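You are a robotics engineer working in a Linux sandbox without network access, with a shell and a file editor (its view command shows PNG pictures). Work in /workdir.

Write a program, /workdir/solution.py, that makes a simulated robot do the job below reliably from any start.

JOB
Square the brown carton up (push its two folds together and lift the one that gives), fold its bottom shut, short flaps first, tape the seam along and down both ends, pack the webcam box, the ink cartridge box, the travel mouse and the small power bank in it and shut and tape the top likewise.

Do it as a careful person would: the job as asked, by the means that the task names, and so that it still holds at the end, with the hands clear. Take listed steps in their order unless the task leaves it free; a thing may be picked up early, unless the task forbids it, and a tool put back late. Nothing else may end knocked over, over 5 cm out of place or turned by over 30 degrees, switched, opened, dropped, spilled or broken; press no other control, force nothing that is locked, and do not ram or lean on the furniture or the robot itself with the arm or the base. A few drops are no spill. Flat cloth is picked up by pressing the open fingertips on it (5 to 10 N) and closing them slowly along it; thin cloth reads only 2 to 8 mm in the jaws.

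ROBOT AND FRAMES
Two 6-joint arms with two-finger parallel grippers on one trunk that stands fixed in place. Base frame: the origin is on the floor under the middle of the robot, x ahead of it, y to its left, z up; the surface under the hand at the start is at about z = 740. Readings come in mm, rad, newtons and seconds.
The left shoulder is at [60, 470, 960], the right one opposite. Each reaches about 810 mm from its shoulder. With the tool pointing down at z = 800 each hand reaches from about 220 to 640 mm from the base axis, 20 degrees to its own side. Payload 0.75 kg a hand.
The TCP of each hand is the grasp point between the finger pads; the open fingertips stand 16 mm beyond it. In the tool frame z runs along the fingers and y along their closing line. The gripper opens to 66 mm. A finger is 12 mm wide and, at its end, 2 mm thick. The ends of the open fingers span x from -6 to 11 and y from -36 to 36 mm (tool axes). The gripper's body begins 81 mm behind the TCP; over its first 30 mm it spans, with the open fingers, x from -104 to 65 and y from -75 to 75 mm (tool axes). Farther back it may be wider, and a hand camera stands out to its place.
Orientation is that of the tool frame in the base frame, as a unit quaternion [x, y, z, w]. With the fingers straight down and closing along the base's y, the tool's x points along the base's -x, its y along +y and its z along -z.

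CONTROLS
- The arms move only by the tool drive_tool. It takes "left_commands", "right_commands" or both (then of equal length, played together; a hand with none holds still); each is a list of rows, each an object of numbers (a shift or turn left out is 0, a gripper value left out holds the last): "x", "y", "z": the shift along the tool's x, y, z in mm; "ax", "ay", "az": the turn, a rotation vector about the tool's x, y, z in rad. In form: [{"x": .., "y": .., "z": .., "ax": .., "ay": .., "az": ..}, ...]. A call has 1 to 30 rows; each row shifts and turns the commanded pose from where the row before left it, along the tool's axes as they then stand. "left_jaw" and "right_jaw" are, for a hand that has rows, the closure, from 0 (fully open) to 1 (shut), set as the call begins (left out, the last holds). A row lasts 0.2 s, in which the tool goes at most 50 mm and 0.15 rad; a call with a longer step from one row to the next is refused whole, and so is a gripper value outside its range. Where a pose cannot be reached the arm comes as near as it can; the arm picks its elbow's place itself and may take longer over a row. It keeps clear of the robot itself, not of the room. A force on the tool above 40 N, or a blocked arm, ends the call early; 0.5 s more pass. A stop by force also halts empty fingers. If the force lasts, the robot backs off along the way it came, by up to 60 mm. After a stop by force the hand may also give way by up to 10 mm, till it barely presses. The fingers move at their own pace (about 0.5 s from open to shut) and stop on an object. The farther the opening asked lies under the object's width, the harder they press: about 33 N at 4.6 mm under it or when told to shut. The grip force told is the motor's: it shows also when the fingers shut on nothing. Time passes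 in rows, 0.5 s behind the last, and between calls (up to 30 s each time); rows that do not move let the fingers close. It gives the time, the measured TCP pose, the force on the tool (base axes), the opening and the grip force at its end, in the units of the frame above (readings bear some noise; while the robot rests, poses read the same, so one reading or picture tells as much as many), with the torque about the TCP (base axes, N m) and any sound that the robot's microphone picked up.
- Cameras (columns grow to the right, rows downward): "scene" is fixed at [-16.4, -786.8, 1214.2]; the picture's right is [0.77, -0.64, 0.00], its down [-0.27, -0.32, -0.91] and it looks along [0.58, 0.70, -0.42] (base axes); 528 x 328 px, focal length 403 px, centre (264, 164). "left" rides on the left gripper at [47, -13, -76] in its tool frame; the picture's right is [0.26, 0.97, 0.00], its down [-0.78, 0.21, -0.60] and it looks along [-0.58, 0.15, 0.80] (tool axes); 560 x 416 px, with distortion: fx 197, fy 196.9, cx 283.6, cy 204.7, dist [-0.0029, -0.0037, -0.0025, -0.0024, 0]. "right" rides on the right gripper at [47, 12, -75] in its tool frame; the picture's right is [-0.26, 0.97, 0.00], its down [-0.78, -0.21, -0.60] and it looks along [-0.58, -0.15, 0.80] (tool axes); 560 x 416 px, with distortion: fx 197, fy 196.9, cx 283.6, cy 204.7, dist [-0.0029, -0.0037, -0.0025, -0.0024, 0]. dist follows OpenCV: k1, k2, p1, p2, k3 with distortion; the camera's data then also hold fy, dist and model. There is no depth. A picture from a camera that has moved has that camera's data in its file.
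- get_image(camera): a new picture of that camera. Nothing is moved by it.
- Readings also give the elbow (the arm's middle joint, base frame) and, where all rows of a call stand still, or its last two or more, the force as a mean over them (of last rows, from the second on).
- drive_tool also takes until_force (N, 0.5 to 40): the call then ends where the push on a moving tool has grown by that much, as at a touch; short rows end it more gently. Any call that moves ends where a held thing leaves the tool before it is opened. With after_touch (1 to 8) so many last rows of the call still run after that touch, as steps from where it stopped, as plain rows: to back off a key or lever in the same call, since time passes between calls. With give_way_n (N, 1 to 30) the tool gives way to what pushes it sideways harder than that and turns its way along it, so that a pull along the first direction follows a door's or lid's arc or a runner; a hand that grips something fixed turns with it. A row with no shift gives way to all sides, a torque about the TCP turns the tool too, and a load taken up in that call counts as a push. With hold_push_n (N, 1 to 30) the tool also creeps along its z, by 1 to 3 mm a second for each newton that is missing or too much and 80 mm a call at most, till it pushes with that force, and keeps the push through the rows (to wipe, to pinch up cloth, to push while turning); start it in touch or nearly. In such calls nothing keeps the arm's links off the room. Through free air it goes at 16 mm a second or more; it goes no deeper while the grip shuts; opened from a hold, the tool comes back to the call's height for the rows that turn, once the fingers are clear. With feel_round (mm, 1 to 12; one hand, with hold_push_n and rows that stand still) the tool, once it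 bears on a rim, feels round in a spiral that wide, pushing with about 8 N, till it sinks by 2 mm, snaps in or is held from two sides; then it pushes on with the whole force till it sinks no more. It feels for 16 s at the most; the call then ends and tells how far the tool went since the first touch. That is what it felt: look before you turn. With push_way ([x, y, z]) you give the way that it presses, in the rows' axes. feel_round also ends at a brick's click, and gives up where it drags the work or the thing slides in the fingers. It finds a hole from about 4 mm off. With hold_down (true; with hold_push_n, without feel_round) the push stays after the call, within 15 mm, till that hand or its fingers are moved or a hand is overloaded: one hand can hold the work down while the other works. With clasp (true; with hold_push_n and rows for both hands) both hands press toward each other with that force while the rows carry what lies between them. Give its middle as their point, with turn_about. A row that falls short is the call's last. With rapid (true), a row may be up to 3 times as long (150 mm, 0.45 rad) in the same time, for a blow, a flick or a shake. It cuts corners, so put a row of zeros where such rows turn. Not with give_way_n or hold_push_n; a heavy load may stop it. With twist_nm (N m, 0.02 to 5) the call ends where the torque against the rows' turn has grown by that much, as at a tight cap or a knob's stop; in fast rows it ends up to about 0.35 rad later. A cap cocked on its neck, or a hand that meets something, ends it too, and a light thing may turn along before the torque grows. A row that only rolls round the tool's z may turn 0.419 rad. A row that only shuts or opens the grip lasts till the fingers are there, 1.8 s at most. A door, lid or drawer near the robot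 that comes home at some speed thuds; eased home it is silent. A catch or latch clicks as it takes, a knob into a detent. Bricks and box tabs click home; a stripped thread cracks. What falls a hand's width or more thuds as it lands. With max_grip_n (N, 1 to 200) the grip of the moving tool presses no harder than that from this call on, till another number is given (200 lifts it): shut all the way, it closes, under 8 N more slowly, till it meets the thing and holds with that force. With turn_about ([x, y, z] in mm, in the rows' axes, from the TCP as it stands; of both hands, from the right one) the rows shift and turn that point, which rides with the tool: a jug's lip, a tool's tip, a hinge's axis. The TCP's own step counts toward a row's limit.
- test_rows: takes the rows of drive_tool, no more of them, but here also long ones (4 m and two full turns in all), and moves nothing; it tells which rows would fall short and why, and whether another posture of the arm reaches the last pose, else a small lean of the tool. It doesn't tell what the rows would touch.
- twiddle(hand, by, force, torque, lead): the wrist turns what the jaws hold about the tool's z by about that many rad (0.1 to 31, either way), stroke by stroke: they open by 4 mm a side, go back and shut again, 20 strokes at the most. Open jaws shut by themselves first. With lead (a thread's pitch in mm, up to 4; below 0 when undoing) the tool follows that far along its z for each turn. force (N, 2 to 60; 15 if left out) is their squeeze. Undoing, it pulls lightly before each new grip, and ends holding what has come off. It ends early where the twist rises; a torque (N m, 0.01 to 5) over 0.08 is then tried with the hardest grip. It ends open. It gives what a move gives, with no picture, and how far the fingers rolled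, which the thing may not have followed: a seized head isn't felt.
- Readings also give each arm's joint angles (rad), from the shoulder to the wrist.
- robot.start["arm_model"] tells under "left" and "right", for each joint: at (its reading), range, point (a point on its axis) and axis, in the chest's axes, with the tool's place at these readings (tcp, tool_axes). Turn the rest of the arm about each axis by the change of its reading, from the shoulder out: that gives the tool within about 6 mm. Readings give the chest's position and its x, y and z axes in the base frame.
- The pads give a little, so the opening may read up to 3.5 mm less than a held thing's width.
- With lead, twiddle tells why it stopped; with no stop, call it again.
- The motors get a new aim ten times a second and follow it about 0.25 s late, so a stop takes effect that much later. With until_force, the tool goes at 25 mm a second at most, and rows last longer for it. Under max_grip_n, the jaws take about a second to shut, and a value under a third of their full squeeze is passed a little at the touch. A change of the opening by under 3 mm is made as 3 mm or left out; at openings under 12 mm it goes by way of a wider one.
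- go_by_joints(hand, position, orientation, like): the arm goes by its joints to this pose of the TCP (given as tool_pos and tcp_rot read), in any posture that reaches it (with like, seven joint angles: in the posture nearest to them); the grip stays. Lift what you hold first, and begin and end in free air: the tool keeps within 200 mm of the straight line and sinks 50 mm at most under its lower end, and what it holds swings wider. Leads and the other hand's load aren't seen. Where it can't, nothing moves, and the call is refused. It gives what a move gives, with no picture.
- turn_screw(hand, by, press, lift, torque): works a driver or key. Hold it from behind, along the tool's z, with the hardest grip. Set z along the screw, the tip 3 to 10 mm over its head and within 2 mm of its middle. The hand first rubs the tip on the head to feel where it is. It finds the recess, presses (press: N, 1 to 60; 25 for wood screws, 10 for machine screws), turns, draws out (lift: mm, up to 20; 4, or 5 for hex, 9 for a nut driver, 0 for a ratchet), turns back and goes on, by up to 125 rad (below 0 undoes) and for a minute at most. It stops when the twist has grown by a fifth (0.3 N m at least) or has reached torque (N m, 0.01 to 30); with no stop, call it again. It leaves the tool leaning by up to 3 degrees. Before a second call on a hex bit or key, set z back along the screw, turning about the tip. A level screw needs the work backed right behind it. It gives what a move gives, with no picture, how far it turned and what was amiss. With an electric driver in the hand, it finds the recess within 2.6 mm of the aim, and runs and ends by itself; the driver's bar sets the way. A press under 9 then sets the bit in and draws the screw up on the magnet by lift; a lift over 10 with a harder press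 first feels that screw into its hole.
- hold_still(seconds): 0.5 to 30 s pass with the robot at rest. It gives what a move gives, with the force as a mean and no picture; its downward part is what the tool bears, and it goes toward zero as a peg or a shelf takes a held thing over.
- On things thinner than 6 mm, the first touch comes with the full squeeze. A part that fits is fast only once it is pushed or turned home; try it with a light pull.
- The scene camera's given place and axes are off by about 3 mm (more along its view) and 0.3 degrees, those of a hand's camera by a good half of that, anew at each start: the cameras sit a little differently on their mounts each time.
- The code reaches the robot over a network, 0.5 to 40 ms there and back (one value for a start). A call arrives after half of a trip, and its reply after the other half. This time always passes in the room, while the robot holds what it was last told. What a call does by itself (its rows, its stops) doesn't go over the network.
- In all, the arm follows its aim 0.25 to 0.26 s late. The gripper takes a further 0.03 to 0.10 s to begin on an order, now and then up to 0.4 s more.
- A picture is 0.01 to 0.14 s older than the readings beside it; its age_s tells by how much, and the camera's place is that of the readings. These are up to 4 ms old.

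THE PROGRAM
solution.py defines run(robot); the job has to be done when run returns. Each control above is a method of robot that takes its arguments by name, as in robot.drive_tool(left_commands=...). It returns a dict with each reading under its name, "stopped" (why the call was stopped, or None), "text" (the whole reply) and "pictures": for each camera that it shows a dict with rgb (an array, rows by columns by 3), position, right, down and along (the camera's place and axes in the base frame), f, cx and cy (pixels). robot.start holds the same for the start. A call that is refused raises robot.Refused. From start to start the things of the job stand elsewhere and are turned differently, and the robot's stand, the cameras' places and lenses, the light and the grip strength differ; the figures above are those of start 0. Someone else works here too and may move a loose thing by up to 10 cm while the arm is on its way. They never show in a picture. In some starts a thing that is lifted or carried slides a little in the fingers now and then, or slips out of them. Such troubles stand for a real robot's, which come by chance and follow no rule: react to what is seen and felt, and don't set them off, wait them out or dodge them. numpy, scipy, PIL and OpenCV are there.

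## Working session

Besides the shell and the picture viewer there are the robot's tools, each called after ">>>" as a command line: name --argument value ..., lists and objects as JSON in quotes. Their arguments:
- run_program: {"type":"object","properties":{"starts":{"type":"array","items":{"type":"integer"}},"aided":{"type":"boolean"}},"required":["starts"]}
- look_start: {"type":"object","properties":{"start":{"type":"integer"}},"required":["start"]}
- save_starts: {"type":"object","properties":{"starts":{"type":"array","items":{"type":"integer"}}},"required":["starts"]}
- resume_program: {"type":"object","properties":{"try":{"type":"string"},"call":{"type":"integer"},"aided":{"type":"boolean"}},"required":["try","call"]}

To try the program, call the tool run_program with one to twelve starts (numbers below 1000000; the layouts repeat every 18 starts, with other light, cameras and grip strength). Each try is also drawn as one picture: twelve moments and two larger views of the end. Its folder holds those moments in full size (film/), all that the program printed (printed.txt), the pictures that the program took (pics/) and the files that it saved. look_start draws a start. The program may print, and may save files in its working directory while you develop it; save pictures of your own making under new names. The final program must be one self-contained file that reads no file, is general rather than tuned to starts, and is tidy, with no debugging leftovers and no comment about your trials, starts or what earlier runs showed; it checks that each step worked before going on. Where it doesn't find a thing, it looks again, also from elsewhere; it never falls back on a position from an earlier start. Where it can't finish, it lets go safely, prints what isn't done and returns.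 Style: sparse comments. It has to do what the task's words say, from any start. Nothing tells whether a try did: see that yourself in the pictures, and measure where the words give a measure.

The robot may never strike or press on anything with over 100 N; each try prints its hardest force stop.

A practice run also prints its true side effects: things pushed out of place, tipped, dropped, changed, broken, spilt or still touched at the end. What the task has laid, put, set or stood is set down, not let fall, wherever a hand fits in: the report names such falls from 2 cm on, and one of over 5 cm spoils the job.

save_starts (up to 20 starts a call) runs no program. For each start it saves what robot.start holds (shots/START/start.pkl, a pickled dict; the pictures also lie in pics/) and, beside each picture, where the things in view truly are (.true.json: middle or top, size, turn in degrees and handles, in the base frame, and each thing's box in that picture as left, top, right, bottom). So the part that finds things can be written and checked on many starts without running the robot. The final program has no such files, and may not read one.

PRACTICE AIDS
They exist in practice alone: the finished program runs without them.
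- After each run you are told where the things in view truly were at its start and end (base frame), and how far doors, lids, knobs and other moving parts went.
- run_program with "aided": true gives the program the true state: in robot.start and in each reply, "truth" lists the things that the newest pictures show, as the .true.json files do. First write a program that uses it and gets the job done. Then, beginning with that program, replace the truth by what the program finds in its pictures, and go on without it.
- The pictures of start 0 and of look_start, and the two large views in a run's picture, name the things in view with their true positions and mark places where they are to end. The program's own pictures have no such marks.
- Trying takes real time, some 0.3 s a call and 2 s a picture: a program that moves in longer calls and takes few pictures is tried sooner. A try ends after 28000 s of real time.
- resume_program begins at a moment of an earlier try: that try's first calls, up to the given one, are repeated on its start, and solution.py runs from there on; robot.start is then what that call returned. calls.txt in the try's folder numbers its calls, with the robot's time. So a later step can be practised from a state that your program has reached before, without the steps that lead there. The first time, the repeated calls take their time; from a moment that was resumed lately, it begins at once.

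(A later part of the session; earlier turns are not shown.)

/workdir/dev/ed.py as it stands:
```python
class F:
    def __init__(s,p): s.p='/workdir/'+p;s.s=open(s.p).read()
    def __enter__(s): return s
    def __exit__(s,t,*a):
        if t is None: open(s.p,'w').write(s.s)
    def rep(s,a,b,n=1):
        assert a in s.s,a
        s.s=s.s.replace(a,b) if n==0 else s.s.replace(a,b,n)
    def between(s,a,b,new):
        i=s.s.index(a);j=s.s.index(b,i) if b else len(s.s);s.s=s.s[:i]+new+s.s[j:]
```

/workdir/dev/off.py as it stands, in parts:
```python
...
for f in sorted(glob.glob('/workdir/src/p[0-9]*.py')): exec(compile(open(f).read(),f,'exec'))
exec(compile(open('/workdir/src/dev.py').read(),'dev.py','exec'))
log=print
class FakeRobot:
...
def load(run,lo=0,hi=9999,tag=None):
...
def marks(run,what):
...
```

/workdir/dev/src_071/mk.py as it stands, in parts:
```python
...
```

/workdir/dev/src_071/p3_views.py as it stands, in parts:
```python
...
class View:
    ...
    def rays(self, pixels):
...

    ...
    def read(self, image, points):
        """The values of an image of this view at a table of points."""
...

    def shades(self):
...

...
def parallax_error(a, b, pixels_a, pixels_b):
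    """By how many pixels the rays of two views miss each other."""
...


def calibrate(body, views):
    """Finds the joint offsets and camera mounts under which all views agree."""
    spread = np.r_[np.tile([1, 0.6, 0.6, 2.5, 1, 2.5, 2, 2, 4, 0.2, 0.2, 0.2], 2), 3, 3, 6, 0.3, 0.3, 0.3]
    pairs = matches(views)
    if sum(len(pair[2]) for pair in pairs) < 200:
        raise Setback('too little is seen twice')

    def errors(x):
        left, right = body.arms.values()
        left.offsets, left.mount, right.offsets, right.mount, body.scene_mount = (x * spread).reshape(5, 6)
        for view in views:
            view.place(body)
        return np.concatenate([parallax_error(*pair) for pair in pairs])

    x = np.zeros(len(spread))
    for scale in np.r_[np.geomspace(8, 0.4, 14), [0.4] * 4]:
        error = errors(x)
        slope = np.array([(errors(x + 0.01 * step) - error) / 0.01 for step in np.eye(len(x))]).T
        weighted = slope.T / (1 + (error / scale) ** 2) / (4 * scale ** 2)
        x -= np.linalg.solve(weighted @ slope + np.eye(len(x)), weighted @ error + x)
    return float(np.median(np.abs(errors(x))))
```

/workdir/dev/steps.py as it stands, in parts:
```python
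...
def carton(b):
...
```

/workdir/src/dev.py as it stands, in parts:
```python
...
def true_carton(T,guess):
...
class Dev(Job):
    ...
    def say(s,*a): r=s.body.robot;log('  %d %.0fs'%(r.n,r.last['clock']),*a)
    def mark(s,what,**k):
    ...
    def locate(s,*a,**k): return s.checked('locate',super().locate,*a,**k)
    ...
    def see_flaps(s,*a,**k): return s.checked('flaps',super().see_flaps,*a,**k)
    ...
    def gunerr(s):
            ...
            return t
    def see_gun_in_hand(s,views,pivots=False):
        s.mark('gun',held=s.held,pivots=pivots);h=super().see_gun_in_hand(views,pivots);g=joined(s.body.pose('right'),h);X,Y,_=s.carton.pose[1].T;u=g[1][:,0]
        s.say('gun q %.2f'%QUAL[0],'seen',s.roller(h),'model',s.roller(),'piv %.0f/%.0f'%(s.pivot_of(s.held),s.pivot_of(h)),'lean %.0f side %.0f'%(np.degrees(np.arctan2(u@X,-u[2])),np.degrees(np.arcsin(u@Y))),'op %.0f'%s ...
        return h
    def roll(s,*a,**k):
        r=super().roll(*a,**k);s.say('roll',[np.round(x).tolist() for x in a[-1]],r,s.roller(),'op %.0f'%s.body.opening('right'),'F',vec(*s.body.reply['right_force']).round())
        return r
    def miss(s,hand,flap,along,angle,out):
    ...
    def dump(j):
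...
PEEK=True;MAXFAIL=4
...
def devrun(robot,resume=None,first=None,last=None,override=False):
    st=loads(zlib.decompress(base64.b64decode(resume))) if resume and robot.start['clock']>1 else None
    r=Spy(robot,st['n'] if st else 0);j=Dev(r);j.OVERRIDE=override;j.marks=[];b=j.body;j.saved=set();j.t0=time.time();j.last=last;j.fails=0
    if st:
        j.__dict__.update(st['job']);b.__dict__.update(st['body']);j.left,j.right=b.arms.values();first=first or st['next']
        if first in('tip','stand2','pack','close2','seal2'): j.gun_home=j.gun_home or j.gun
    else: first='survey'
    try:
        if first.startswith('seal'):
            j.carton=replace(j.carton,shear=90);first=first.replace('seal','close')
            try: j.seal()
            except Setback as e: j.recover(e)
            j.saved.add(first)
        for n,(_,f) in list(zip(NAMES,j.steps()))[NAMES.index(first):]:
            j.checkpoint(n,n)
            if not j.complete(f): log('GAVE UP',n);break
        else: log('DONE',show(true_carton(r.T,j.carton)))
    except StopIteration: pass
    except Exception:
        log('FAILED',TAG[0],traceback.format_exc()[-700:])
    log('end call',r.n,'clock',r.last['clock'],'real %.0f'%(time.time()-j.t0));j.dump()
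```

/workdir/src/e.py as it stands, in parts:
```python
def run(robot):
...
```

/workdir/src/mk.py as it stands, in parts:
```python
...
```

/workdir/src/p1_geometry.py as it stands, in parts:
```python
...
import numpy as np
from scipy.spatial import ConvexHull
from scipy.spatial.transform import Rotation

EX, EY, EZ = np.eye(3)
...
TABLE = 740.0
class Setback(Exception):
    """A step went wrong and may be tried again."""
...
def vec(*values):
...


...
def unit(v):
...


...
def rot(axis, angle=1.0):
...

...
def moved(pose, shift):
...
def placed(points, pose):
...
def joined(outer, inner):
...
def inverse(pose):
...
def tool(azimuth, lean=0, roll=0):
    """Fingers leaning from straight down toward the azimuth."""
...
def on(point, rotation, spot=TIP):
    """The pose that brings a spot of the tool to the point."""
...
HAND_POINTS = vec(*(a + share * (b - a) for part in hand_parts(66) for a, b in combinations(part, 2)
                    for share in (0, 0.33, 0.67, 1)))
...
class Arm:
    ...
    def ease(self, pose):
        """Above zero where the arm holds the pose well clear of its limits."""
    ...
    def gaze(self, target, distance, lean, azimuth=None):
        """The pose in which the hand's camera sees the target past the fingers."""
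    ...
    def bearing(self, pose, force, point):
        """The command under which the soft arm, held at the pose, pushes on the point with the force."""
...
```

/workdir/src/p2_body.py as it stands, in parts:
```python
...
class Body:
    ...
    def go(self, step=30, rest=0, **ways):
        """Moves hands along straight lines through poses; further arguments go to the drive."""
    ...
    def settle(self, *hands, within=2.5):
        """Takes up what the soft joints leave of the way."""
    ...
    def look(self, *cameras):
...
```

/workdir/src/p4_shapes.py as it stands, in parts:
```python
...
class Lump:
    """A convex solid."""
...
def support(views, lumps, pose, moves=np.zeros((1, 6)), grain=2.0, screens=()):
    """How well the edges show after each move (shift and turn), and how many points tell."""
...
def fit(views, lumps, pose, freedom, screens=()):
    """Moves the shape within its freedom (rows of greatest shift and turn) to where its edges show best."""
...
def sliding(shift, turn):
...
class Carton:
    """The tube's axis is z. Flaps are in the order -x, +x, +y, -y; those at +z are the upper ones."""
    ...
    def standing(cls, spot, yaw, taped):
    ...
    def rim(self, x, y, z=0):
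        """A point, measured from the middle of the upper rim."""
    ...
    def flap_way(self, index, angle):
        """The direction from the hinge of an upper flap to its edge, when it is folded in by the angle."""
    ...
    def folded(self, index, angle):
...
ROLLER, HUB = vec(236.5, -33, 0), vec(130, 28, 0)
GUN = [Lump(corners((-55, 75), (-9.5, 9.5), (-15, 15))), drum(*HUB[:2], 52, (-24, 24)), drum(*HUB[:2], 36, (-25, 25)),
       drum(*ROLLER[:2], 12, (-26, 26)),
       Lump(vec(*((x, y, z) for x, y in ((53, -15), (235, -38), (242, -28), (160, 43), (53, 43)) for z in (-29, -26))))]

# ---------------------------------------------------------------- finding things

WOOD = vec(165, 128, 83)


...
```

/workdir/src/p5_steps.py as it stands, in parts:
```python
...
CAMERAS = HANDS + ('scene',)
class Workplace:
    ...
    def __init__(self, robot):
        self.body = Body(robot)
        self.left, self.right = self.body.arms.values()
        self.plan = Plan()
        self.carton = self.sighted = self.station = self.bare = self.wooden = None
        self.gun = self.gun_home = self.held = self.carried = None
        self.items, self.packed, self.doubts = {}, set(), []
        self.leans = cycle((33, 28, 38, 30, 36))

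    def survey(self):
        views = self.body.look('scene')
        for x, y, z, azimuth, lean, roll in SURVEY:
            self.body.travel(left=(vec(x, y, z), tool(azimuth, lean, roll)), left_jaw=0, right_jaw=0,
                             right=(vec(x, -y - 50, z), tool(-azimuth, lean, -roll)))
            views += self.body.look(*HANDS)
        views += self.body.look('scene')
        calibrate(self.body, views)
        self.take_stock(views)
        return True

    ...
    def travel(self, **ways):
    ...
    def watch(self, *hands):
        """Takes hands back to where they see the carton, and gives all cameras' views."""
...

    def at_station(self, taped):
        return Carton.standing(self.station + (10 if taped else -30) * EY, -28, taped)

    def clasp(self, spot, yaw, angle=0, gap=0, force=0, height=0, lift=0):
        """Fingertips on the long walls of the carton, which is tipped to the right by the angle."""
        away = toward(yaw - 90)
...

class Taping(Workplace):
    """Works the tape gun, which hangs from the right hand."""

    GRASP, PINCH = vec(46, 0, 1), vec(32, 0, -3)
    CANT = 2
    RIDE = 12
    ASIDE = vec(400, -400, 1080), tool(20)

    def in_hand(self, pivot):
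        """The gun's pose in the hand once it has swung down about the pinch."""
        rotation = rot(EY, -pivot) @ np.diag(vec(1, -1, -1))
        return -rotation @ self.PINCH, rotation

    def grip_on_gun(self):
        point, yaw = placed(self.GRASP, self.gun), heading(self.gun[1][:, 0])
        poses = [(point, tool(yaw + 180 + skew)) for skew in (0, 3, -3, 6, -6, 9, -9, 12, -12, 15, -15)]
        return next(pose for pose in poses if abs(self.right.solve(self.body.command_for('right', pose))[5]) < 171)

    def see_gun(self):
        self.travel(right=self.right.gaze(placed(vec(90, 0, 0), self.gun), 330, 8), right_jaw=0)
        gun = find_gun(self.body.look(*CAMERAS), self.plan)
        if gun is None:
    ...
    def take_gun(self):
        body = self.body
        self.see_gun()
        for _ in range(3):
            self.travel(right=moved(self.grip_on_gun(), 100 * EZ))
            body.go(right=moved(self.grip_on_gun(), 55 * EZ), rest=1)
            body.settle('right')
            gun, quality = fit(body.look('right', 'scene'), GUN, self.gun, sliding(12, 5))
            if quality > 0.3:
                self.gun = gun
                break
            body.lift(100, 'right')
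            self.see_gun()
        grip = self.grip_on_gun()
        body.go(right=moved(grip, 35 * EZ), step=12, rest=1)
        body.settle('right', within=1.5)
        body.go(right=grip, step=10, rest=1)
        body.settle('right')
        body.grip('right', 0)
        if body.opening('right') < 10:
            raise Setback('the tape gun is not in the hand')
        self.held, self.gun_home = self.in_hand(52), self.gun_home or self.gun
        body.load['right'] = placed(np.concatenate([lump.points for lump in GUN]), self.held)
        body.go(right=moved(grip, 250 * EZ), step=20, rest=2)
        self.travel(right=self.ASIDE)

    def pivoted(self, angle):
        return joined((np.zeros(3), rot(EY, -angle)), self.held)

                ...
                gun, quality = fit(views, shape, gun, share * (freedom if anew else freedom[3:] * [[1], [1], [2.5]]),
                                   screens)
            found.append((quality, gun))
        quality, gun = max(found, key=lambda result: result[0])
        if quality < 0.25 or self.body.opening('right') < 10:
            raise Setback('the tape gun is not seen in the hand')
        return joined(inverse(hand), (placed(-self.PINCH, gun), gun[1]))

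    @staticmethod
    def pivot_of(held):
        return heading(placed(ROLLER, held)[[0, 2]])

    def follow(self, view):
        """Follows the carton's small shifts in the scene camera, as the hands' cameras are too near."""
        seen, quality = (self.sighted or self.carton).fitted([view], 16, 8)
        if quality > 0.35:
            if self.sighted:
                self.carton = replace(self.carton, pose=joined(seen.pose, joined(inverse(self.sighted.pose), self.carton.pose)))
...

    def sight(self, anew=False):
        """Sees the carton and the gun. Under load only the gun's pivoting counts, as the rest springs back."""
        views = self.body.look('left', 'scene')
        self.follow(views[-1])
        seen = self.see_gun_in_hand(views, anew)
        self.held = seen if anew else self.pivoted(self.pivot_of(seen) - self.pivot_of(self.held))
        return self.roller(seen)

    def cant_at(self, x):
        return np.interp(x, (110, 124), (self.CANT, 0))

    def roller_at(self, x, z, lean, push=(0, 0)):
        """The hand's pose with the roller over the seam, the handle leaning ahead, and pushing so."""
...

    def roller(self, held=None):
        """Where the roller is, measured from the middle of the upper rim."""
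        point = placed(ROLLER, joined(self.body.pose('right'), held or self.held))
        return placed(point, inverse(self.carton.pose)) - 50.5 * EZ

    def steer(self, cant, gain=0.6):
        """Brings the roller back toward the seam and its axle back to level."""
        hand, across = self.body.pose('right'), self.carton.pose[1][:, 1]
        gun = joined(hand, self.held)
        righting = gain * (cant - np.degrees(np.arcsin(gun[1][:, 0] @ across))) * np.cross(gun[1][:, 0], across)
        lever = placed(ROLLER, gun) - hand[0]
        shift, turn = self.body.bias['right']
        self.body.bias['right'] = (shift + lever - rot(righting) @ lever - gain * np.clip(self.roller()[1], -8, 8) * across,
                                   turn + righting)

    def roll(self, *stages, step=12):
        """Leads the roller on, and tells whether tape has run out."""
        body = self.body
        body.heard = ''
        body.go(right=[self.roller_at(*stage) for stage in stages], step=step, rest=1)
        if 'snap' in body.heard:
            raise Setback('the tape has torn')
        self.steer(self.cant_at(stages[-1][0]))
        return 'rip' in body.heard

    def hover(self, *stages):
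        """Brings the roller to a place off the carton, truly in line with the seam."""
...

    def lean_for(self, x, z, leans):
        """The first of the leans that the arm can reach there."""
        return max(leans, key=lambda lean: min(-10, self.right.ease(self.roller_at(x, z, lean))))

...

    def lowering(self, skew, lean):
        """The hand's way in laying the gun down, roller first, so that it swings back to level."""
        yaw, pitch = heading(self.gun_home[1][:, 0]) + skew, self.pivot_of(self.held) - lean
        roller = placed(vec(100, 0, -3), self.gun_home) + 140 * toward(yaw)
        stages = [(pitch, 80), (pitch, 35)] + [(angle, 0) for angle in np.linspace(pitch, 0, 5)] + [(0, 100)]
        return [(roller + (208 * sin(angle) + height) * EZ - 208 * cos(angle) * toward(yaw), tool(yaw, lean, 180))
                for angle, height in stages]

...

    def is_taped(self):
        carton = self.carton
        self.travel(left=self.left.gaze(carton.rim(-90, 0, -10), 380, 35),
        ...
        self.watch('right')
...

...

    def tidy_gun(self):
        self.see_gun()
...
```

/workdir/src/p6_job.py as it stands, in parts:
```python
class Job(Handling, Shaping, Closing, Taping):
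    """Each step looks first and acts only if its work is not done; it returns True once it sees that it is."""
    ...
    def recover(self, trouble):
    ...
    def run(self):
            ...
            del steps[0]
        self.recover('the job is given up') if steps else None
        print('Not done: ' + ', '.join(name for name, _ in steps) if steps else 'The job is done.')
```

```bash
cd /workdir; export OMP_NUM_THREADS=1 OPENBLAS_NUM_THREADS=1; cp -r src src_0200; python - <<'E'
exec(open('dev/ed.py').read())
with F('src/p1_geometry.py') as f:
    f.rep("from scipy.spatial import ConvexHull\n","from scipy.spatial import ConvexHull, KDTree\n")
with F('src/p3_views.py') as f:
    f.rep('''def calibrate(body, views):
    """Finds the joint offsets and camera mounts under which all views agree."""
''','''def triangulate(a, b, pixels_a, pixels_b):
    rays_a, rays_b = a.rays(pixels_a), b.rays(pixels_b)
    normal = np.cross(rays_a, rays_b)
    spread = (normal ** 2).sum(axis=1)
    range_ = (np.cross(b.position - a.position, rays_b) * normal).sum(axis=1) / (spread + 1e-9)
    good = (spread > 0.02) & (np.abs(parallax_error(a, b, pixels_a, pixels_b)) < 0.7)
    return (a.position + range_[:, None] * rays_a)[good]


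def calibrate(body, views):
    """Finds the joint offsets and camera mounts under which all views agree, and gives the points seen twice."""
''')
    f.rep("    return float(np.median(np.abs(errors(x))))","    errors(x)\n    return np.concatenate([triangulate(*pair) for pair in pairs])")
with F('src/p4_shapes.py') as f:
    f.rep("\n\n\n# ---------------------------------------------------------------- finding things","\nGUN_POINTS = np.concatenate([lump.points for lump in GUN])\n\n\n# ---------------------------------------------------------------- finding things")
with F('src/p5_steps.py') as f:
    f.rep("self.station = self.bare = self.wooden = None","self.station = self.bare = self.wooden = self.backdrop = None")
    f.rep("        calibrate(self.body, views)\n","        points = calibrate(self.body, views)\n        self.backdrop = points[(points[:, 0] > 540) & (points[:, 2] > TABLE + 60)]\n")
    f.between("class Taping(Workplace):","    def grip_on_gun(self):",'''class Taping(Workplace):
    """Works the tape gun, which hangs from the right hand."""

    GRASP, PINCH = vec(46, 0, 1), vec(34, 0, -1)
    CANT = 2
    WALL, RIDE = 124, 12
    ASIDE = vec(400, -400, 1080), tool(20)

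    def in_hand(self, pivot):
        """The gun's pose in the hand once it has swung down about the pinch."""
        rotation = rot(EY, -pivot) @ np.diag(vec(1, -1, -1))
        return -rotation @ self.PINCH, rotation

''')
    f.rep("GUN, self.gun, sliding(12, 5))","GUN, self.gun, np.diag(vec(12, 12, 6, 0, 0, 5))[[0, 1, 2, 5]])")
    f.rep("self.in_hand(52), self.gun_home or self.gun","self.in_hand(40), self.gun_home or self.gun")
    f.rep("placed(np.concatenate([lump.points for lump in GUN]), self.held)","placed(GUN_POINTS, self.held)")
    f.between("    def pivoted(self, angle):","    @staticmethod\n    def pivot_of",'''    def see_gun_in_hand(self, views):
        """The gun's pose in the hand, where it turns about the pinch and may slide a little."""
        hand, pinch = self.body.pose('right'), inverse(self.held)[0]
        shape = [Lump(lump.points - pinch) for lump in GUN]
        gun = max((joined(hand, (np.zeros(3), self.in_hand(pivot)[1])) for pivot in range(16, 61, 4)),
                  key=lambda pose: support(views, shape, pose, grain=6)[0][0])
        screens = [Lump(placed(lump.points, joined(inverse(gun), self.carton.pose))) for lump in self.carton.shape()]
        freedom = (np.kron(np.eye(2), gun[1].T) * vec(4, 0, 3, 0, 5, 0)[:, None])[::2]
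        gun, quality = fit(views, shape, gun, freedom, screens)
        if quality < 0.22 or self.body.opening('right') < 10:
            raise Setback('the tape gun is not seen in the hand')
        return joined(inverse(hand), (placed(-pinch, gun), gun[1]))

''')
    f.between("    def sight(self, anew=False):","    def cant_at",'''    def sight(self):
        views = self.body.look('left', 'scene')
        self.follow(views[-1])
        self.held = self.see_gun_in_hand(views)

''')
    f.between("    def roller(self, held=None):","    def steer",'''    def roller(self):
        """Where the roller is, measured from the middle of the upper rim."""
        point = placed(ROLLER, joined(self.body.pose('right'), self.held))
        return placed(point, inverse(self.carton.pose)) - 50.5 * EZ

''')
    f.rep("""        if 'snap' in body.heard:
            raise Setback('the tape has torn')
""","")
    f.between("    def lean_for(self, x, z, leans):","    def lowering(",'''    def lean_for(self, x, heights, leans):
        """The first of the leans that the arm reaches there, clear of the robot's deck and of what stands behind."""
        backdrop = KDTree(np.r_[self.backdrop, [vec(9999, 0, 0)] * 6])

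        def margin(pose):
            points = placed(np.r_[HAND_POINTS, placed(GUN_POINTS, self.held)], pose)
            return min(self.right.ease(pose) + 5, pose[0][2] - 903, backdrop.query(points, 6)[0][:, -1].min() - 32)

        return max(leans, key=lambda lean: min(0, *(margin(self.roller_at(x, z, lean)) for z in heights)))

    def tape_far_end(self):
        """A push across the handle pries the fingers, so it starts light and grows as the roller climbs."""
        self.travel(right=self.roller_at(120, 60, 4))
        self.locate(self.body.look('left', 'scene'), shift=14, turn=7)
        self.sighted = None
        self.sight()
        lean = self.lean_for(143, (10, -40), range(-30, 7, 4))
        for more in (0, 2, 4):
            self.hover((140, 32, lean / 2), (144, 10, lean))
            self.sight()
            self.hover((142, -36, lean))
            laid = [self.roll((self.WALL, z, lean, (-force - more, 0))) for z, force in ((-36, 4.5), (-2, 8))]
            self.body.go(right=self.roller_at(138, -5, lean), step=22)
            if any(laid):
                self.hover((130, 28, lean / 3), (96, 30, 0))
                return
        raise Setback('the tape does not take')

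    def over_carton(self, x, y, z, turn=50):
        return on(self.carton.rim(x, y, z), tool(self.carton.yaw - turn, 38, -90))

    def roll_seam(self, start, goal):
        """Rolls along the top. The roller is set down afresh where it has strayed or no tape has run."""
        for again in range(3):
            self.sight()
            x, y, z = self.roller()
            if again or z > 21 or abs(y) > 5:
                if z < 21:
                    self.hover((x, 30, 0))
                    self.sight()
                self.hover((start, 29, 0))
                self.roll((start - 4, self.RIDE, 0, (0, -15)))
            if self.roll((goal - 13, self.RIDE, 0, (0, -15))):
                return
        raise Setback('the tape does not take')

    def tape_top(self):
        """Once the tape holds the flaps, the left hand makes way."""
        self.roll_seam(90, 38)
        above = moved(self.body.pose('left'), 45 * EZ)
        self.body.go(left=[above, moved(above, 130 * self.carton.pose[1][:, 1]), self.over_carton(-50, 160, 100, 65)])
        self.roll_seam(40, -26)
        self.roll_seam(-24, -88)

    def tape_near_end(self):
        """The left hand holds the carton on the seam, where the push cannot turn it."""
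        body, lean = self.body, self.lean_for(-self.WALL, (-50,), range(72, 55, -4))
        self.hover((-100, 32, 0), (-130, 30, 30), (-143, 8, lean))
        self.sight()
        body.go(left=[self.over_carton(0, 60, 50), self.over_carton(0, 3, 20)], left_jaw=1, rest=1)
        body.settle('left')
        body.go(left=self.left.bearing(self.over_carton(0, 3, 0), -15 * EZ, self.carton.rim(0, 3)), step=8, rest=1)
        self.follow(*body.look('scene'))
        for more in (0, 3, 5):
            self.hover((-141, -27, lean))
            if any(self.roll((-self.WALL, z, lean, (force + more, 0))) for z, force in ((-27, 5.5), (-33, 8))):
                self.roll((-self.WALL, -52, lean, (9 + more, 0)))
                break
        body.go(right=[self.roller_at(*stage) for stage in ((-155, -42, 55), (-175, 0, 25), (-160, 80, 0))], step=22)
        body.go(left=[self.over_carton(0, 10, 50), self.over_carton(30, 150, 120)])
        body.go(right=self.roller_at(-20, 95, 0))

''')
    f.rep("""    def at_station(self, taped):
        return Carton.standing(self.station + (10 if taped else -30) * EY, -28, taped)
""","""    def at_station(self, taped):
        \"\"\"While it is being packed, the carton stands nearer to the left arm.\"\"\"
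        packing = taped and len(self.packed) < len(self.items)
        return Carton.standing(self.station + (10 if packing else -30) * EY, -28, taped)
""")
with F('src/dev.py') as f:
    f.between("    def see_gun_in_hand(s,views,pivots=False):","    def roll(s",'''    def see_gun_in_hand(s,views):
        s.mark('gun',held=s.held);m=s.roller();p=s.pivot_of(s.held);s.held=h=super().see_gun_in_hand(views);g=joined(s.body.pose('right'),h);X,Y,_=s.carton.pose[1].T;u=g[1][:,0]
        s.say('gun q %.2f'%QUAL[0],'seen',s.roller().round(),'was',m.round(),'piv %.0f/%.0f'%(p,s.pivot_of(h)),'lean %.0f side %.0f'%(np.degrees(np.arctan2(u@X,-u[2])),np.degrees(np.arcsin(u@Y))));s.gunerr()
        return h
''')
    f.rep("""r,s.roller(),'op %.0f'%s.body.opening('right'),'F',vec(*s.body.reply['right_force']).round())
""","""s.body.heard.replace('heard: ','') or '-',s.roller().round(),'op %.1f'%s.body.opening('right'))
        if PEEK and abs(a[-1][0])>120: s.body.look('scene');s.gunerr()
""")
    f.rep("j.left,j.right=b.arms.values();first=first or st['next']","j.left,j.right=b.arms.values();first=first or st['next'];j.backdrop=j.backdrop if j.backdrop is not None else np.zeros((0,3))")
E
sed -i 's/^for cams.*/for cams in ():/' dev/i5.py; cat > dev/i9.py <<'E'
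exec(open('/workdir/dev/off.py').read())
D=pickle.load(open('/workdir/v/inhand.pkl','rb'));j=Taping.__new__(Taping);E=[];last=None
class B:
    def pose(s,h): return s.h
    def opening(s,h): return 22
j.body=B()
for r,W,h,g,c in D:
    if len(W)==3 or W[0].openings['right']>22.4: continue
    z=placed(placed(ROLLER,g),inverse(c.pose))[2]-50.5
    if z>52: j.held=j.in_hand(40)
    j.body.h=h;j.carton=c;j.held=j.see_gun_in_hand(W);e=(placed(ROLLER,joined(h,j.held))-placed(ROLLER,g))@g[1];E.append(np.r_[e,QUAL[0],int(r)])
E=np.array(E);print('mean',E[:,:3].mean(0),'sd',E[:,:3].std(0),'q min %.2f'%E[:,3].min())
for r in np.unique(E[:,4]): print(r,E[E[:,4]==r,2].round().astype(int),E[E[:,4]==r,0].round().astype(int))
E
python dev/i9.py
```

```text
mean [1.7 0.9 2. ] sd [3.  3.3 4.3] q min 0.38
36.0 [-4 -4 -5 -2 -2 -3  0 -4 -4 -1 -3 -5 -5 -4 -3] [1 7 4 6 6 3 5 0 1 5 1 1 1 4 1]
38.0 [ 3  2  1  4  3  3 13  1  2  3  2  3  2  0] [ 0  0 -1  1  2  2  7  0  0  1  0  0  0  0]
41.0 [ 3  3  0  6  7  7 -2  3  2  2  6  4  6  7] [-3 -3 -4  1  2  2 -4 -2 -3 -4 -1 -1  0 -2]
43.0 [ 0 -2  0  2  1  1 -1 -1 -1 -1 -1 -2 -1  0] [0 1 0 4 5 4 1 3 1 1 0 2 2 0]
45.0 [3 1 3 4 5 4 5 5 0 2 1 3 3 4] [ 1  7  6  3  6  4 -6  2  2  2  7  1  2  1]
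49.0 [ 3  5  6  5  5  4  3 27  4  6  4  5  3  5  4] [ 3  2  2  2  1  2  5 15  2  1  3  2  2  1  2]
```

```bash
cd /workdir; export OMP_NUM_THREADS=1 OPENBLAS_NUM_THREADS=1; cat > dev/j1.py <<'E'
exec(open('/workdir/dev/off.py').read())
np.set_printoptions(linewidth=250)
for run in '075_start36 075_start38 075_start41 075_start43 075_start45 075_start49'.split():
  for b,m,W,T in marks(run,'tape'):
    j=Job(FakeRobot(b.reply));j.carton=m['carton'];j.locate(W,shift=8,turn=3);c=j.carton;tr=true_carton(T,c);print(run,m['n'],(c.pose[0]-tr.pose[0]).round())
    for name,start,way,normal,S in(('far',(113,0,0),-EZ,EX,np.arange(-4,70,4)),('top',(112,0,3),-EX,EZ,np.r_[0:20:4,30:200:24,204:228:4]),('near',(-113,0,0),-EZ,-EX,np.arange(-4,70,4))):
        P=c.rim(*start)+(S[:,None,None]*way+vec(-52,-44,-36,-12,-6,0,6,12,36,44,52)[:,None]*EY)@c.pose[1].T
        for v in W:
            f=unit(v.position-P[0,0])@c.pose[1]@normal
            if f>0.15:
                sh=v.read(v.shades(),P);t=sh[...,0]-sh[...,2];t2=sh[...,0]-sh[...,1];ok=v.read(v.clear,P).min(1)>.99
                d=lambda t:np.median(t[:,3:8],1)-np.median(t[:,[0,1,2,8,9,10]],1)
                print('  %-4s %s %.2f'%(name,v.camera[0],f),' '.join('%3.0f'%x if o else '  .' for x,o in zip(100*d(t),ok)),'| rg',round(100*np.median(d(t2)[4:9])))
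E
python dev/j1.py
```

```text
075_start36 353 [3. 1. 0.]
  far  r 0.51  82  56  55  55  51  47  32   9   1  -1  -0   0  -1   0   1   0   1   1  -0 | rg 12
  top  l 0.51  16  14  23  41  56  65  66  69  69  66  62  54  40  38  35  32  29  32  27 | rg 20
  top  r 0.66  80  84  84  82  82  81  85  85  92   .   .   .   .   .   .   .   .   .   . | rg 22
  top  s 0.94   8  27  29  33  31  26  20  13   2  -8 -16 -21 -23 -23 -23 -22 -21 -18 -20 | rg 12
  near l 0.51  26  26  23  52 104 106  94  80  30   8   2  -2  -6   1  -3  -5  -4  -1  -2 | rg 25
075_start38 346 [ 0. -2.  0.]
  far  r 0.53  70  54  51  43  41  42  42  42  45  48  51  52  53  54  53  40  16   .   . | rg 16
  top  l 0.51  10  26  42  53  57  61  64  67  64  61  58  51  40  38  36  34  32  26  26 | rg 20
  top  r 0.66  67  78  87  83  84  87  89  91  92  93   .   .   .   .   .   .   .   .   . | rg 22
  top  s 0.20  28  43  46  47  47  48  49  52  56  64  72  79  74  76  75  75  79  76  52 | rg 16
  near l 0.51  25  22  45  91  92  83  80  74  80  86  75  71  74  70  74  67  55  27   5 | rg 22
075_start41 347 [-3. -0.  0.]
  far  r 0.53  72  52  49  45  44  43  42  42  39  40  39  38  39  37  36  26   9   2   1 | rg 16
  top  l 0.51  46  51  58  62  64  66  68  70  65  67  60  52  40  36  35  34  31  31  23 | rg 21
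  top  r 0.64  76  74  83  86  84  88  91  94  94  94  94  95  94   .   .   .   .   .   . | rg 22
  top  s 0.33  33  39  42  45  46  46  48  46  42  39  36  32  29  30  29  28  17  22  42 | rg 17
  near l 0.48  21  37  80  72  60  51  57  62  53  54  53  54  49  44  42  38  28   4   1 | rg 21
  near s 0.41  24 114 101  96  90  83  87  85  83  75  74  80  86  82  75  40   4  -2  -0 | rg 25
075_start41 704 [-4.  0.  0.]
  far  r 0.53  30  47  15   1   1   1   0   0  -0   1   2   7  28  50  55  58  55  54   . | rg 0
  top  l 0.52  37  58  64  66  64  65  67  67  64  65  59  51  41  38  35  34  31  29  14 | rg 21
  top  r 0.65  44  81  80  81  78  79  86  89  91  93  91  92   .   .   .   .   .   .   . | rg 22
  top  s 0.41  35  50  52  52  51  53  50  45  40  35  29  25  22  22  22  26  21  20  11 | rg 18
  near l 0.50  12   6   9   5  -2   0  -2  -8  -5   9  13  19  26  29  24  22  38  32  31 | rg 0
  near s 0.41   9   6  15   3  -1  -3  -7 -12  -4  -0   0   3  12  16  20  19  17  18  25 | rg 0
075_start43 344 [ 4. -3.  0.]
  far  r 0.51  78  65  59  58  52  57  56  55  57  62  54  64  58  57  59  43  16  -0  -1 | rg 17
  top  l 0.51   7  13  28  46  55  66  68  70  70  67  62  54  42  40  37  35  32  32  26 | rg 20
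  top  r 0.65  69  74  92  86  89  88  95  96  98  99 102  98 100   .   .   .   .   .   . | rg 23
  top  s 0.85   6  29  34  38  42  37  30  23  20  13   .   .   .   .   .   .   .   .   . | rg 15
  near l 0.49  26  24  22  43  86  82  79  80  78  72  75  77  79  79  76  71  72  56  30 | rg 21
  near s 0.24   .   .   .   .   .   .   .   .   .   .   .   .   .   .   .   .   .   .   . | rg -12
075_start45 371 [ 0.  1. -0.]
  far  r 0.53  80  72  63  58  57  55  52  56  54  59  61  54  53  56  57  39  13   0   2 | rg 17
  top  l 0.52  -3   7  27  46  59  66  70  72  73  66  59  48  33  30  27  27  21  21  16 | rg 21
  top  r 0.64  75  86  95  91  92  94  98  96  99  95 102   .   .   .   .   .   .   .   . | rg 23
  top  s 0.99  19  31  36  37  36  32  27  20  17  14  13  15  22  23  24  25  28  30  28 | rg 14
  near l 0.47  16  13  13  33  62  60  60  67  69  60  58  61  58  59  52  58  49  53  34 | rg 22
075_start49 328 [ 1. -5.  0.]
  far  r 0.54  76  60  63  57  57  59  59  55  55  58  60  58  58  59  57  43  19   .   . | rg 18
  top  l 0.51  26  40  52  58  62  65  66  69  68  65  60  52  40  37  35  35  32  27  25 | rg 21
  top  r 0.66  73  81  90  89  89  92  92  94  95  94   .   .   .   .   .   .   .   .   . | rg 23
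  top  s 0.28  50  58  60  59  58  58  59  65  72  81  87  91  92  93  94  95  83  63  66 | rg 19
  near l 0.47  24  28  58  64  56  62  62  63  61  61  60  52  59  57  54  44  20   1  -3 | rg 23
```

```bash
cd /workdir; export OMP_NUM_THREADS=1 OPENBLAS_NUM_THREADS=1; cat > dev/j2.py <<'E'
exec(open('/workdir/dev/off.py').read())
D=[]
for run in '074_start32 075_start36 075_start38 075_start39 075_start41 075_start43 075_start45 075_start49'.split():
  k=0
  for b,m,W,T in marks(run,'flaps'):
    tr=true_carton(T,m['carton']);k+=1
    if k>11 or tr is None: continue
    for w in W: w.T=None
    D.append((run[-2:],m,W,tr))
pickle.dump(D,open('/workdir/v/flaps.pkl','wb'))
E
python dev/j2.py; cat > dev/j3.py <<'E'
exec(open('/workdir/dev/off.py').read())
D=pickle.load(open('/workdir/v/flaps.pkl','rb'));L=lambda a:','.join('%.0f'%x for x in a);t0=time.process_time()
for r,m,W,tr in D:
    j=Job.__new__(Job);j.carton=m['carton'];idx=m['args'][0]
    try: j.see_flaps(W,*m['args'])
    except Setback as e: print(e)
    c=j.carton;bad=[i for i in idx if abs(c.upper[i]-tr.upper[i])>8 and (i>1 or max(tr.upper[2:])<40)]
    print('%s %d%s %s'%(r,m['n'],'t' if c.lower[0] else 'b',L(idx).replace(',','')),('BAD was %s got %s true %s d%s sh%.0f/%.0f\n'%(L(m['carton'].upper),L(c.upper),L(tr.upper),L((c.pose[0]-tr.pose[0])[:2]),c.shear,tr.shear)) if bad else 'ok |',end='')
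print(time.process_time()-t0)
E
python dev/j3.py
```

```text
32 180b 2301 ok |32 231b 2301 ok |32 290b 23 ok |32 298b 23 ok |36 163b 2301 ok |36 208b 2301 ok |36 260b 23 ok |36 267b 23 ok |36 349b 2301 BAD was 90,90,88,92 got 84,9,76,70 true 90,90,90,90 d-0,4 sh90/92
36 518t 2301 ok |36 603t 2 ok |36 628t 23 ok |36 635t 23 BAD was 90,90,88,88 got 90,90,55,88 true 90,90,90,90 d2,2 sh90/88
36 686t 2301 ok |36 704t 2 ok |38 175b 2301 ok |38 208b 2301 BAD was 90,90,-1,-1 got 6,100,-1,-1 true 98,99,-1,-2 d-0,-1 sh93/93
38 254b 23 ok |38 261b 23 ok |38 342b 2301 BAD was 90,90,90,92 got 85,22,76,86 true 90,90,90,90 d-2,-0 sh90/92
38 490t 2301 ok |38 552t 2 ok |38 577t 23 ok |38 584t 23 BAD was 90,90,88,88 got 90,90,52,88 true 90,90,90,90 d1,-2 sh90/88
38 630t 2301 ok |38 647t 2 BAD was 90,88,88,53 got 90,88,79,53 true 90,90,90,52 d-1,-1 sh88/88
39 216b 2301 ok |39 254b 2301 BAD was 90,90,1,-1 got 4,100,1,-1 true 97,98,-1,-1 d1,-4 sh93/93
39 267b 2301 ok |39 280b 2301 ok |39 288b 2301 ok |41 167b 2301 ok |41 208b 2301 ok |41 257b 23 ok |41 265b 23 BAD was 90,90,88,88 got 90,90,88,57 true 90,90,90,90 d-2,-1 sh90/92
41 343b 2301 BAD was 90,90,90,90 got 118,6,76,102 true 90,90,90,90 d-3,0 sh93/92
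41 529t 2301 ok |41 591t 2 ok |41 614t 23 BAD was 90,90,47,88 got 90,90,53,2 true 90,90,53,90 d-4,-2 sh90/88
41 621t 23 ok |41 700t 2301 BAD was 90,90,88,88 got 83,48,76,76 true 90,90,90,90 d-4,2 sh88/88
43 168b 2301 ok |43 210b 2301 BAD was 90,90,1,1 got 13,100,-1,-1 true 97,98,-1,-2 d0,1 sh90/93
43 257b 23 ok |43 265b 23 ok |43 340b 2301 BAD was 90,90,86,88 got -12,27,78,70 true 90,90,90,90 d-1,-1 sh90/91
43 533t 2301 ok |43 590t 2 ok |43 613t 23 ok |43 620t 23 ok |43 665t 2301 ok |43 682t 2 ok |45 175b 2301 ok |45 226b 2301 BAD was 90,90,-1,1 got 7,100,-3,1 true 96,98,-1,-1 d-2,2 sh93/93
45 283b 23 ok |45 290b 23 ok |45 367b 2301 BAD was 90,90,86,90 got 83,27,76,105 true 90,90,90,90 d-4,3 sh90/91
45 515t 2301 ok |45 582t 2 BAD was 90,90,88,1 got 90,90,7,1 true 91,90,90,-1 d-2,2 sh90/89
45 607t 23 ok |45 614t 23 BAD was 90,90,88,88 got 90,90,55,90 true 90,90,90,90 d-1,-0 sh90/89
45 661t 2301 ok |45 678t 2 BAD was 89,88,88,52 got 89,88,79,52 true 90,90,90,52 d-4,3 sh89/89
49 137b 2301 ok |49 191b 2301 ok |49 237b 23 ok |49 244b 23 ok |49 324b 2301 BAD was 90,90,90,90 got 93,99,77,86 true 90,90,90,90 d-1,-5 sh90/92
49 474t 2301 ok |49 547t 2 ok |49 570t 23 ok |49 578t 23 ok |49 621t 2301 ok |49 638t 2 BAD was 90,88,88,52 got 90,88,79,52 true 90,90,90,52 d1,-5 sh89/89
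139.856391547
```

```bash
cd /workdir; export OMP_NUM_THREADS=1 OPENBLAS_NUM_THREADS=1; cat > dev/j4.py <<'E'
exec(open('/workdir/dev/off.py').read())
D=pickle.load(open('/workdir/v/flaps.pkl','rb'));O=[];A=np.arange(-10,131,5)
for r,m,W,tr in D:
    j=Job.__new__(Job);j.carton=m['carton'];j.locate(W);c=replace(j.carton,upper=tuple(tr.upper))
    for i in m['args'][0]:
        if i<2 and max(tr.upper[2:])>40: continue
        R=[]
        for a in A:
            sh=c.folded(i,a).shape();own=sh[4+i];row=[]
            for g in (4,2.5):
                q,n=support(W,sh,c.pose,grain=g);row+=[q[0]*(n+10),n]
            for g in (4,2.5):
                h=vec(*c.pose[1].T@c.flap_way(i,a));P=own.points;d=P@h;tip=Lump(np.r_[P[d>d.max()-5],P[d>d.max()-5]-0.8*h])
                q,n=support(W,[tip],c.pose,grain=g,screens=sh[:4+i]+sh[5+i:]);row+=[q[0]*(n+10),n]
            R.append(row)
        O.append((r,m['n'],i,m['carton'].upper[i],tr.upper[i],len(m['args'][0]),np.array(R)))
    for w in W: w.blurred={}
pickle.dump(O,open('/workdir/v/curves.pkl','wb'))
E
time python dev/j4.py; cat > dev/j5.py <<'E'
import pickle,numpy as np
O=pickle.load(open('/workdir/v/curves.pkl','rb'));A=np.arange(-10,131,5)
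for name,k in(('all4',0),('all2.5',2),('tip4',4),('tip2.5',6)):
  for off in(0.1,0.15,0.25,0.35,0.45):
    bad=[];M=[]
    for r,n,i,was,tr,ni,R in O:
        s=R[:,k]-off*R[:,k+1];s=np.where((A>95)&(i>1),-999,s);a=A[s.argmax()];near=np.abs(A-tr)<=16;m=s[near].max()-s[~near].max();M.append(m)
        if abs(a-tr)>16: bad.append('%s:%d/%d %d>%d(%.0f)'%(r,n,i,tr,a,m))
    print(name,off,len(bad),len(O),'margin p10 %.0f p50 %.0f'%tuple(np.percentile(M,[10,50])),' '.join(bad) if len(bad)<9 else '')
E
python dev/j5.py
```

```text
Traceback (most recent call last):
  File "/workdir/dev/j4.py", line 13, in <module>
    h=vec(*c.pose[1].T@c.flap_way(i,a));P=own.points;d=P@h;tip=Lump(np.r_[P[d>d.max()-5],P[d>d.max()-5]-0.8*h])
                                                               ~~~~^^^^^^^^^^^^^^^^^^^^^^^^^^^^^^^^^^^^^^^^^^^^
  File "/workdir/src/p4_shapes.py", line 9, in __init__
    hull = ConvexHull(points)
  File "scipy/spatial/_qhull.pyx", line 2492, in scipy.spatial._qhull.ConvexHull.__init__
  File "scipy/spatial/_qhull.pyx", line 356, in scipy.spatial._qhull._Qhull.__init__
scipy.spatial._qhull.QhullError: QH6154 Qhull precision error: Initial simplex is flat (facet 1 is coplanar with the interior point)

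While executing:  | qhull i Qt
Options selected for Qhull 2020.2.r 2020/08/31:
  run-id 258844532  incidence  Qtriangulate  _pre-merge  _zero-centrum
  _max-width 1.2  Error-roundoff 1.6e-13  _one-merge 1.1e-12
  _near-inside 5.7e-12  Visible-distance 3.3e-13  U-max-coplanar 3.3e-13
  Width-outside 6.6e-13  _wide-facet 2e-12  _maxoutside 1.3e-12

The input to qhull appears to be less than 3 dimensional, or a
computation has overflowed.

Qhull could not construct a clearly convex simplex from points:
- p2(v4):   -78    71 1.2e+02
- p1(v3):   -78    71 1.2e+02
- p0(v2):   -77    71 1.2e+02
- p3(v1):   -79    71 1.2e+02

The center point is coplanar with a facet, or a vertex is coplanar
with a neighboring facet.  The maximum round off error for
computing distances is 1.6e-13.  The center point, facets and distances
to the center point are as follows:

center point   -77.91    70.98    117.6

facet p1 p0 p3 distance= 2.2e-15
facet p2 p0 p3 distance= 1.6e-14
facet p2 p1 p3 distance= -2.2e-15
facet p2 p1 p0 distance= -1.6e-14

These points either have a maximum or minimum x-coordinate, or
they maximize the determinant for k coordinates.  Trial points
are first selected from points that maximize a coordinate.

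The min and max coordinates for each dimension are:
  0:    -78.52  -2.225e-308  difference= 78.52
  1:     70.93     71.02  difference= 0.09569
  2:       117     118.1  difference= 1.094

If the input should be full dimensional, you have several options that
may determine an initial simplex:
  - use 'QJ'  to joggle the input and make it full dimensional
  - use 'QbB' to scale the points to the unit cube
  - use 'QR0' to randomly rotate the input for different maximum points
  - use 'Qs'  to search all points for the initial simplex
  - use 'En'  to specify a maximum roundoff error less than 1.6e-13.
  - trace execution with 'T3' to see the determinant for each point.

If the input is lower dimensional:
  - use 'QJ' to joggle the input and make it full dimensional
  - use 'Qbk:0Bk:0' to delete coordinate k from the input.  You should
    pick the coordinate with the least range.  The hull will have the
    correct topology.
  - determine the flat containing the points, rotate the points
    into a coordinate plane, and delete the other coordinates.
  - add one or more points to make the input full dimensional.


real	0m3.300s
user	0m2.895s
sys	0m0.191s
Traceback (most recent call last):
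  File "/workdir/dev/j5.py", line 2, in <module>
    O=pickle.load(open('/workdir/v/curves.pkl','rb'));A=np.arange(-10,131,5)
                  ~~~~^^^^^^^^^^^^^^^^^^^^^^^^^^^^^^
FileNotFoundError: [Errno 2] No such file or directory: '/workdir/v/curves.pkl'
```

```bash
cd /workdir; export OMP_NUM_THREADS=1 OPENBLAS_NUM_THREADS=1; python - <<'E'
exec(open('dev/ed.py').read())
with F('dev/j4.py') as f:
    f.rep("h=vec(*c.pose[1].T@c.flap_way(i,a));P=own.points;d=P@h;tip=Lump(np.r_[P[d>d.max()-5],P[d>d.max()-5]-0.8*h])","P=own.points;tip=Lump(np.r_[P[[2,3,6,7]],0.99*P[[2,3,6,7]]+0.01*P[[1,0,5,4]]])")
with F('src/p5_steps.py') as f:
    f.between("    def is_taped(self):","    def tidy_gun",'''    def tape_length(self, views, start, way, normal):
        """How far tape, which is redder than card, runs unbroken from a point of the seam."""
        carton, steps = self.carton, np.arange(8, 216, 4)
        points = carton.rim(*start) + (steps[:, None, None] * way + np.outer((-12, 0, 12, -52, -38, 38, 52), EY)) @ carton.pose[1].T
        covered = np.zeros(len(steps), bool)
        for view in views:
            if unit(view.position - points[0, 1]) @ carton.pose[1] @ normal > 0.15:
                tone = view.read(view.shades(), points) @ vec(1, -1, 0)
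                covered |= ((np.median(tone[:, :3], axis=1) - np.median(tone[:, 3:], axis=1) > 0.08)
                            & (view.read(view.clear, points).min(axis=1) > 0.99))
        return 4 + 4 * np.argmin(np.r_[covered, False])

    def tape_cover(self, views):
        self.locate(views, shift=8, turn=3)
        return [self.tape_length(views, *face) for face in (((113, 0, 0), -EZ, EX), ((108, 0, 3), -EX, EZ),
                                                            ((-113, 0, 0), -EZ, -EX))]

    def is_taped(self):
        carton = self.carton
        self.travel(left=self.left.gaze(carton.rim(-90, 0, -10), 380, 35),
                    right=self.right.gaze(carton.rim(111, 0, -20), 270, 45, carton.yaw + 125))
        far, top, near = self.tape_cover(self.body.look(*CAMERAS))
        self.watch('right')
        return top >= 204 and min(far, near) >= 32

''')
with F('src/p6_job.py') as f:
    f.rep("""        self.recover('the job is given up') if steps else None
""","""        if steps:
            self.recover('no further try is left')
""")
E
cat >> src/p6_job.py <<'E'


def run(robot):
    Job(robot).run()
E
cat > dev/j1.py <<'E'
exec(open('/workdir/dev/off.py').read())
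for run in sys.argv[1:]:
  for b,m,W,T in marks(run,'tape'):
    j=Job(FakeRobot(b.reply));j.carton=replace(m['carton'],upper=(90,)*4);print(run,m['n'],j.tape_cover(W))
E
python dev/j1.py 075_start36 075_start38 075_start41 075_start43 075_start45 075_start49 077_start43; cat dev/smoke.py | head -30; python src/mk.py 075_start43:seal2 last=tidy; (python dev/j4.py > v/j4.txt 2>&1 &)
```

```text
075_start36 353 [np.int64(20), np.int64(212), np.int64(24)]
075_start38 346 [np.int64(56), np.int64(212), np.int64(64)]
075_start41 347 [np.int64(56), np.int64(212), np.int64(56)]
075_start41 704 [np.int64(4), np.int64(212), np.int64(4)]
075_start43 344 [np.int64(56), np.int64(212), np.int64(68)]
075_start45 371 [np.int64(56), np.int64(212), np.int64(68)]
075_start49 328 [np.int64(56), np.int64(212), np.int64(60)]
077_start43 892 [np.int64(4), np.int64(204), np.int64(108)]
"""runs solution.py on a fake robot: recorded survey, then kinematics with blank-ish pictures"""
LIB=1
exec(open('/workdir/dev/dry2.py').read())
import runpy
d=pickle.load(open('/workdir/runs/057_start17/data.pkl','rb'));S={s['n']:s for s in d['shots']}
class Fake(Kin):
    n=0;w=50;Refused=KeyError
    def get_image(s,camera):
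        s.n+=1;x=S.get(s.n) or [x for x in S.values() if x['camera']==camera][-1];p=dict(x['pic']);p['rgb']=cv2.imdecode(p['rgb'],1)
        return dict(pictures={camera:p},truth=[dict(t,name=k) for k,t in x['T'].items()],text='',stopped=None)
    def drive_tool(s,**k):
        s.n+=1;r=Kin.drive_tool(s,**k)
        if s.n+1 in S: s.r=r=S[s.n+1]['reply']
        return r
os.makedirs('/tmp/smoke',exist_ok=True);os.chdir('/tmp/smoke');os.system('rm -f *')
runpy.run_path('/workdir/solution.py')['run'](Fake(S[1]['reply']))
print(open('log.txt').read()[-1500:] if os.path.exists('log.txt') else '')
075_start43 seal2 call 620
```

>>> resume_program --try "075_start43" --call 620 --aided true

```text
start 43: the program ran to its end; ended at 1121 s after 232 calls; force stops 1, the hardest at 40 N; side effects: spares carton back top is still touched; picture: runs/078_start43/film.png
truly, at the start (base frame, mm): brown carton middle [470.0, -44.0, 742.0], turned -96.0 degrees; webcam box middle [548.0, 160.0, 765.0], turned -37.0 degrees; brown carton inside top [425.0, -39.0, 818.0], turned -96.0 degrees; ink cartridge box middle [430.0, 163.0, 764.0], turned -134.0 degrees; travel mouse middle [310.0, 121.0, 756.0], turned -16.0 degrees; small power bank middle [394.0, 287.0, 751.0], turned 59.0 degrees; brown carton front bottom flap middle [381.0, -35.0, 742.0], turned to 0.0 degrees (shut 90.0, open 0.0); brown carton left bottom flap middle [389.0, 0.0, 748.0], turned to 0.0 degrees (shut 90.0, open 0.0); brown carton back bottom flap middle [366.0, -184.0, 751.0], turned to 0.0 degrees (shut 90.0, open 0.0); brown carton left wall middle [473.0, -9.0, 748.0], turned to 2.0 degrees (shut 90.0, open 0.0); brown carton back wall middle [454.0, -193.0, 751.0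], turned to 178.0 degrees (shut 90.0, open 0.0); brown carton left top flap middle [558.0, -18.0, 748.0], turned to 0.0 degrees (shut 90.0, open 0.0); brown carton front top flap middle [558.0, -53.0, 742.0], turned to 0.0 degrees (shut 90.0, open 0.0); brown carton back top flap middle [542.0, -203.0, 751.0], turned to 0.0 degrees (shut 90.0, open 0.0); folded red t-shirt middle [470.0, 670.0, 771.0], turned -89.0 degrees
truly, at the end (base frame, mm): brown carton middle [396.0, 14.0, 792.0], turned -28.0 degrees; brown carton right top flap middle [426.0, -89.0, 839.0], turned to 90.0 degrees (shut 90.0, open 0.0); brown carton back top flap middle [345.0, -90.0, 843.0], turned to 90.3 degrees (shut 90.0, open 0.0); brown carton front top flap middle [378.0, -20.0, 843.0], turned to 90.3 degrees (shut 90.0, open 0.0); brown carton back wall middle [327.0, -123.0, 792.0], turned to 91.1 degrees (shut 90.0, open 0.0); brown carton left top flap middle [296.0, -20.0, 839.0], turned to 90.2 degrees (shut 90.0, open 0.0); brown carton left wall middle [262.0, -3.0, 792.0], turned to 88.9 degrees (shut 90.0, open 0.0); blue tape gun middle [532.0, -398.0, 769.0], turned -8.0 degrees; leaflet middle [823.0, -51.0, 873.0], turned -91.0 degrees
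truly, parts that move: brown carton front bottom flap turns from 90 (shut) to 0 (open) degrees: 0 at the start, 0 to 0 on the way, 0 at the end; brown carton left bottom flap turns from 90 (shut) to 0 (open) degrees: 0 at the start, 0 to 0 on the way, 0 at the end; brown carton back bottom flap turns from 90 (shut) to 0 (open) degrees: 0 at the start, 0 to 90 on the way, 90 at the end; brown carton left wall turns from 90 (shut) to 0 (open) degrees: 2 at the start, 2 to 88.9 on the way, 88.9 at the end; brown carton back wall turns from 90 (shut) to 0 (open) degrees: 178 at the start, 91.1 to 178 on the way, 91.1 at the end; brown carton left top flap turns from 90 (shut) to 0 (open) degrees: 0 at the start, 0 to 90.7 on the way, 90.2 at the end; brown carton front top flap turns from 90 (shut) to 0 (open) degrees: 0 at the start, 0 to 90.3 on the way, 90.3 at the end; brown carton back top flap turns from 90 (shut) to 0 (open) degrees: 0 at the start, 0 to 90.4 on the way, 90.3 at the end
Setback: the long flaps have not folded
Setback: a flap is caught
Setback: the long flaps have not folded
Setback: stopped in row 8 (left hand): the force on the tool passed its limit at 40 N (the readings are from after the stop); the commanded pose is now the measured one
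```

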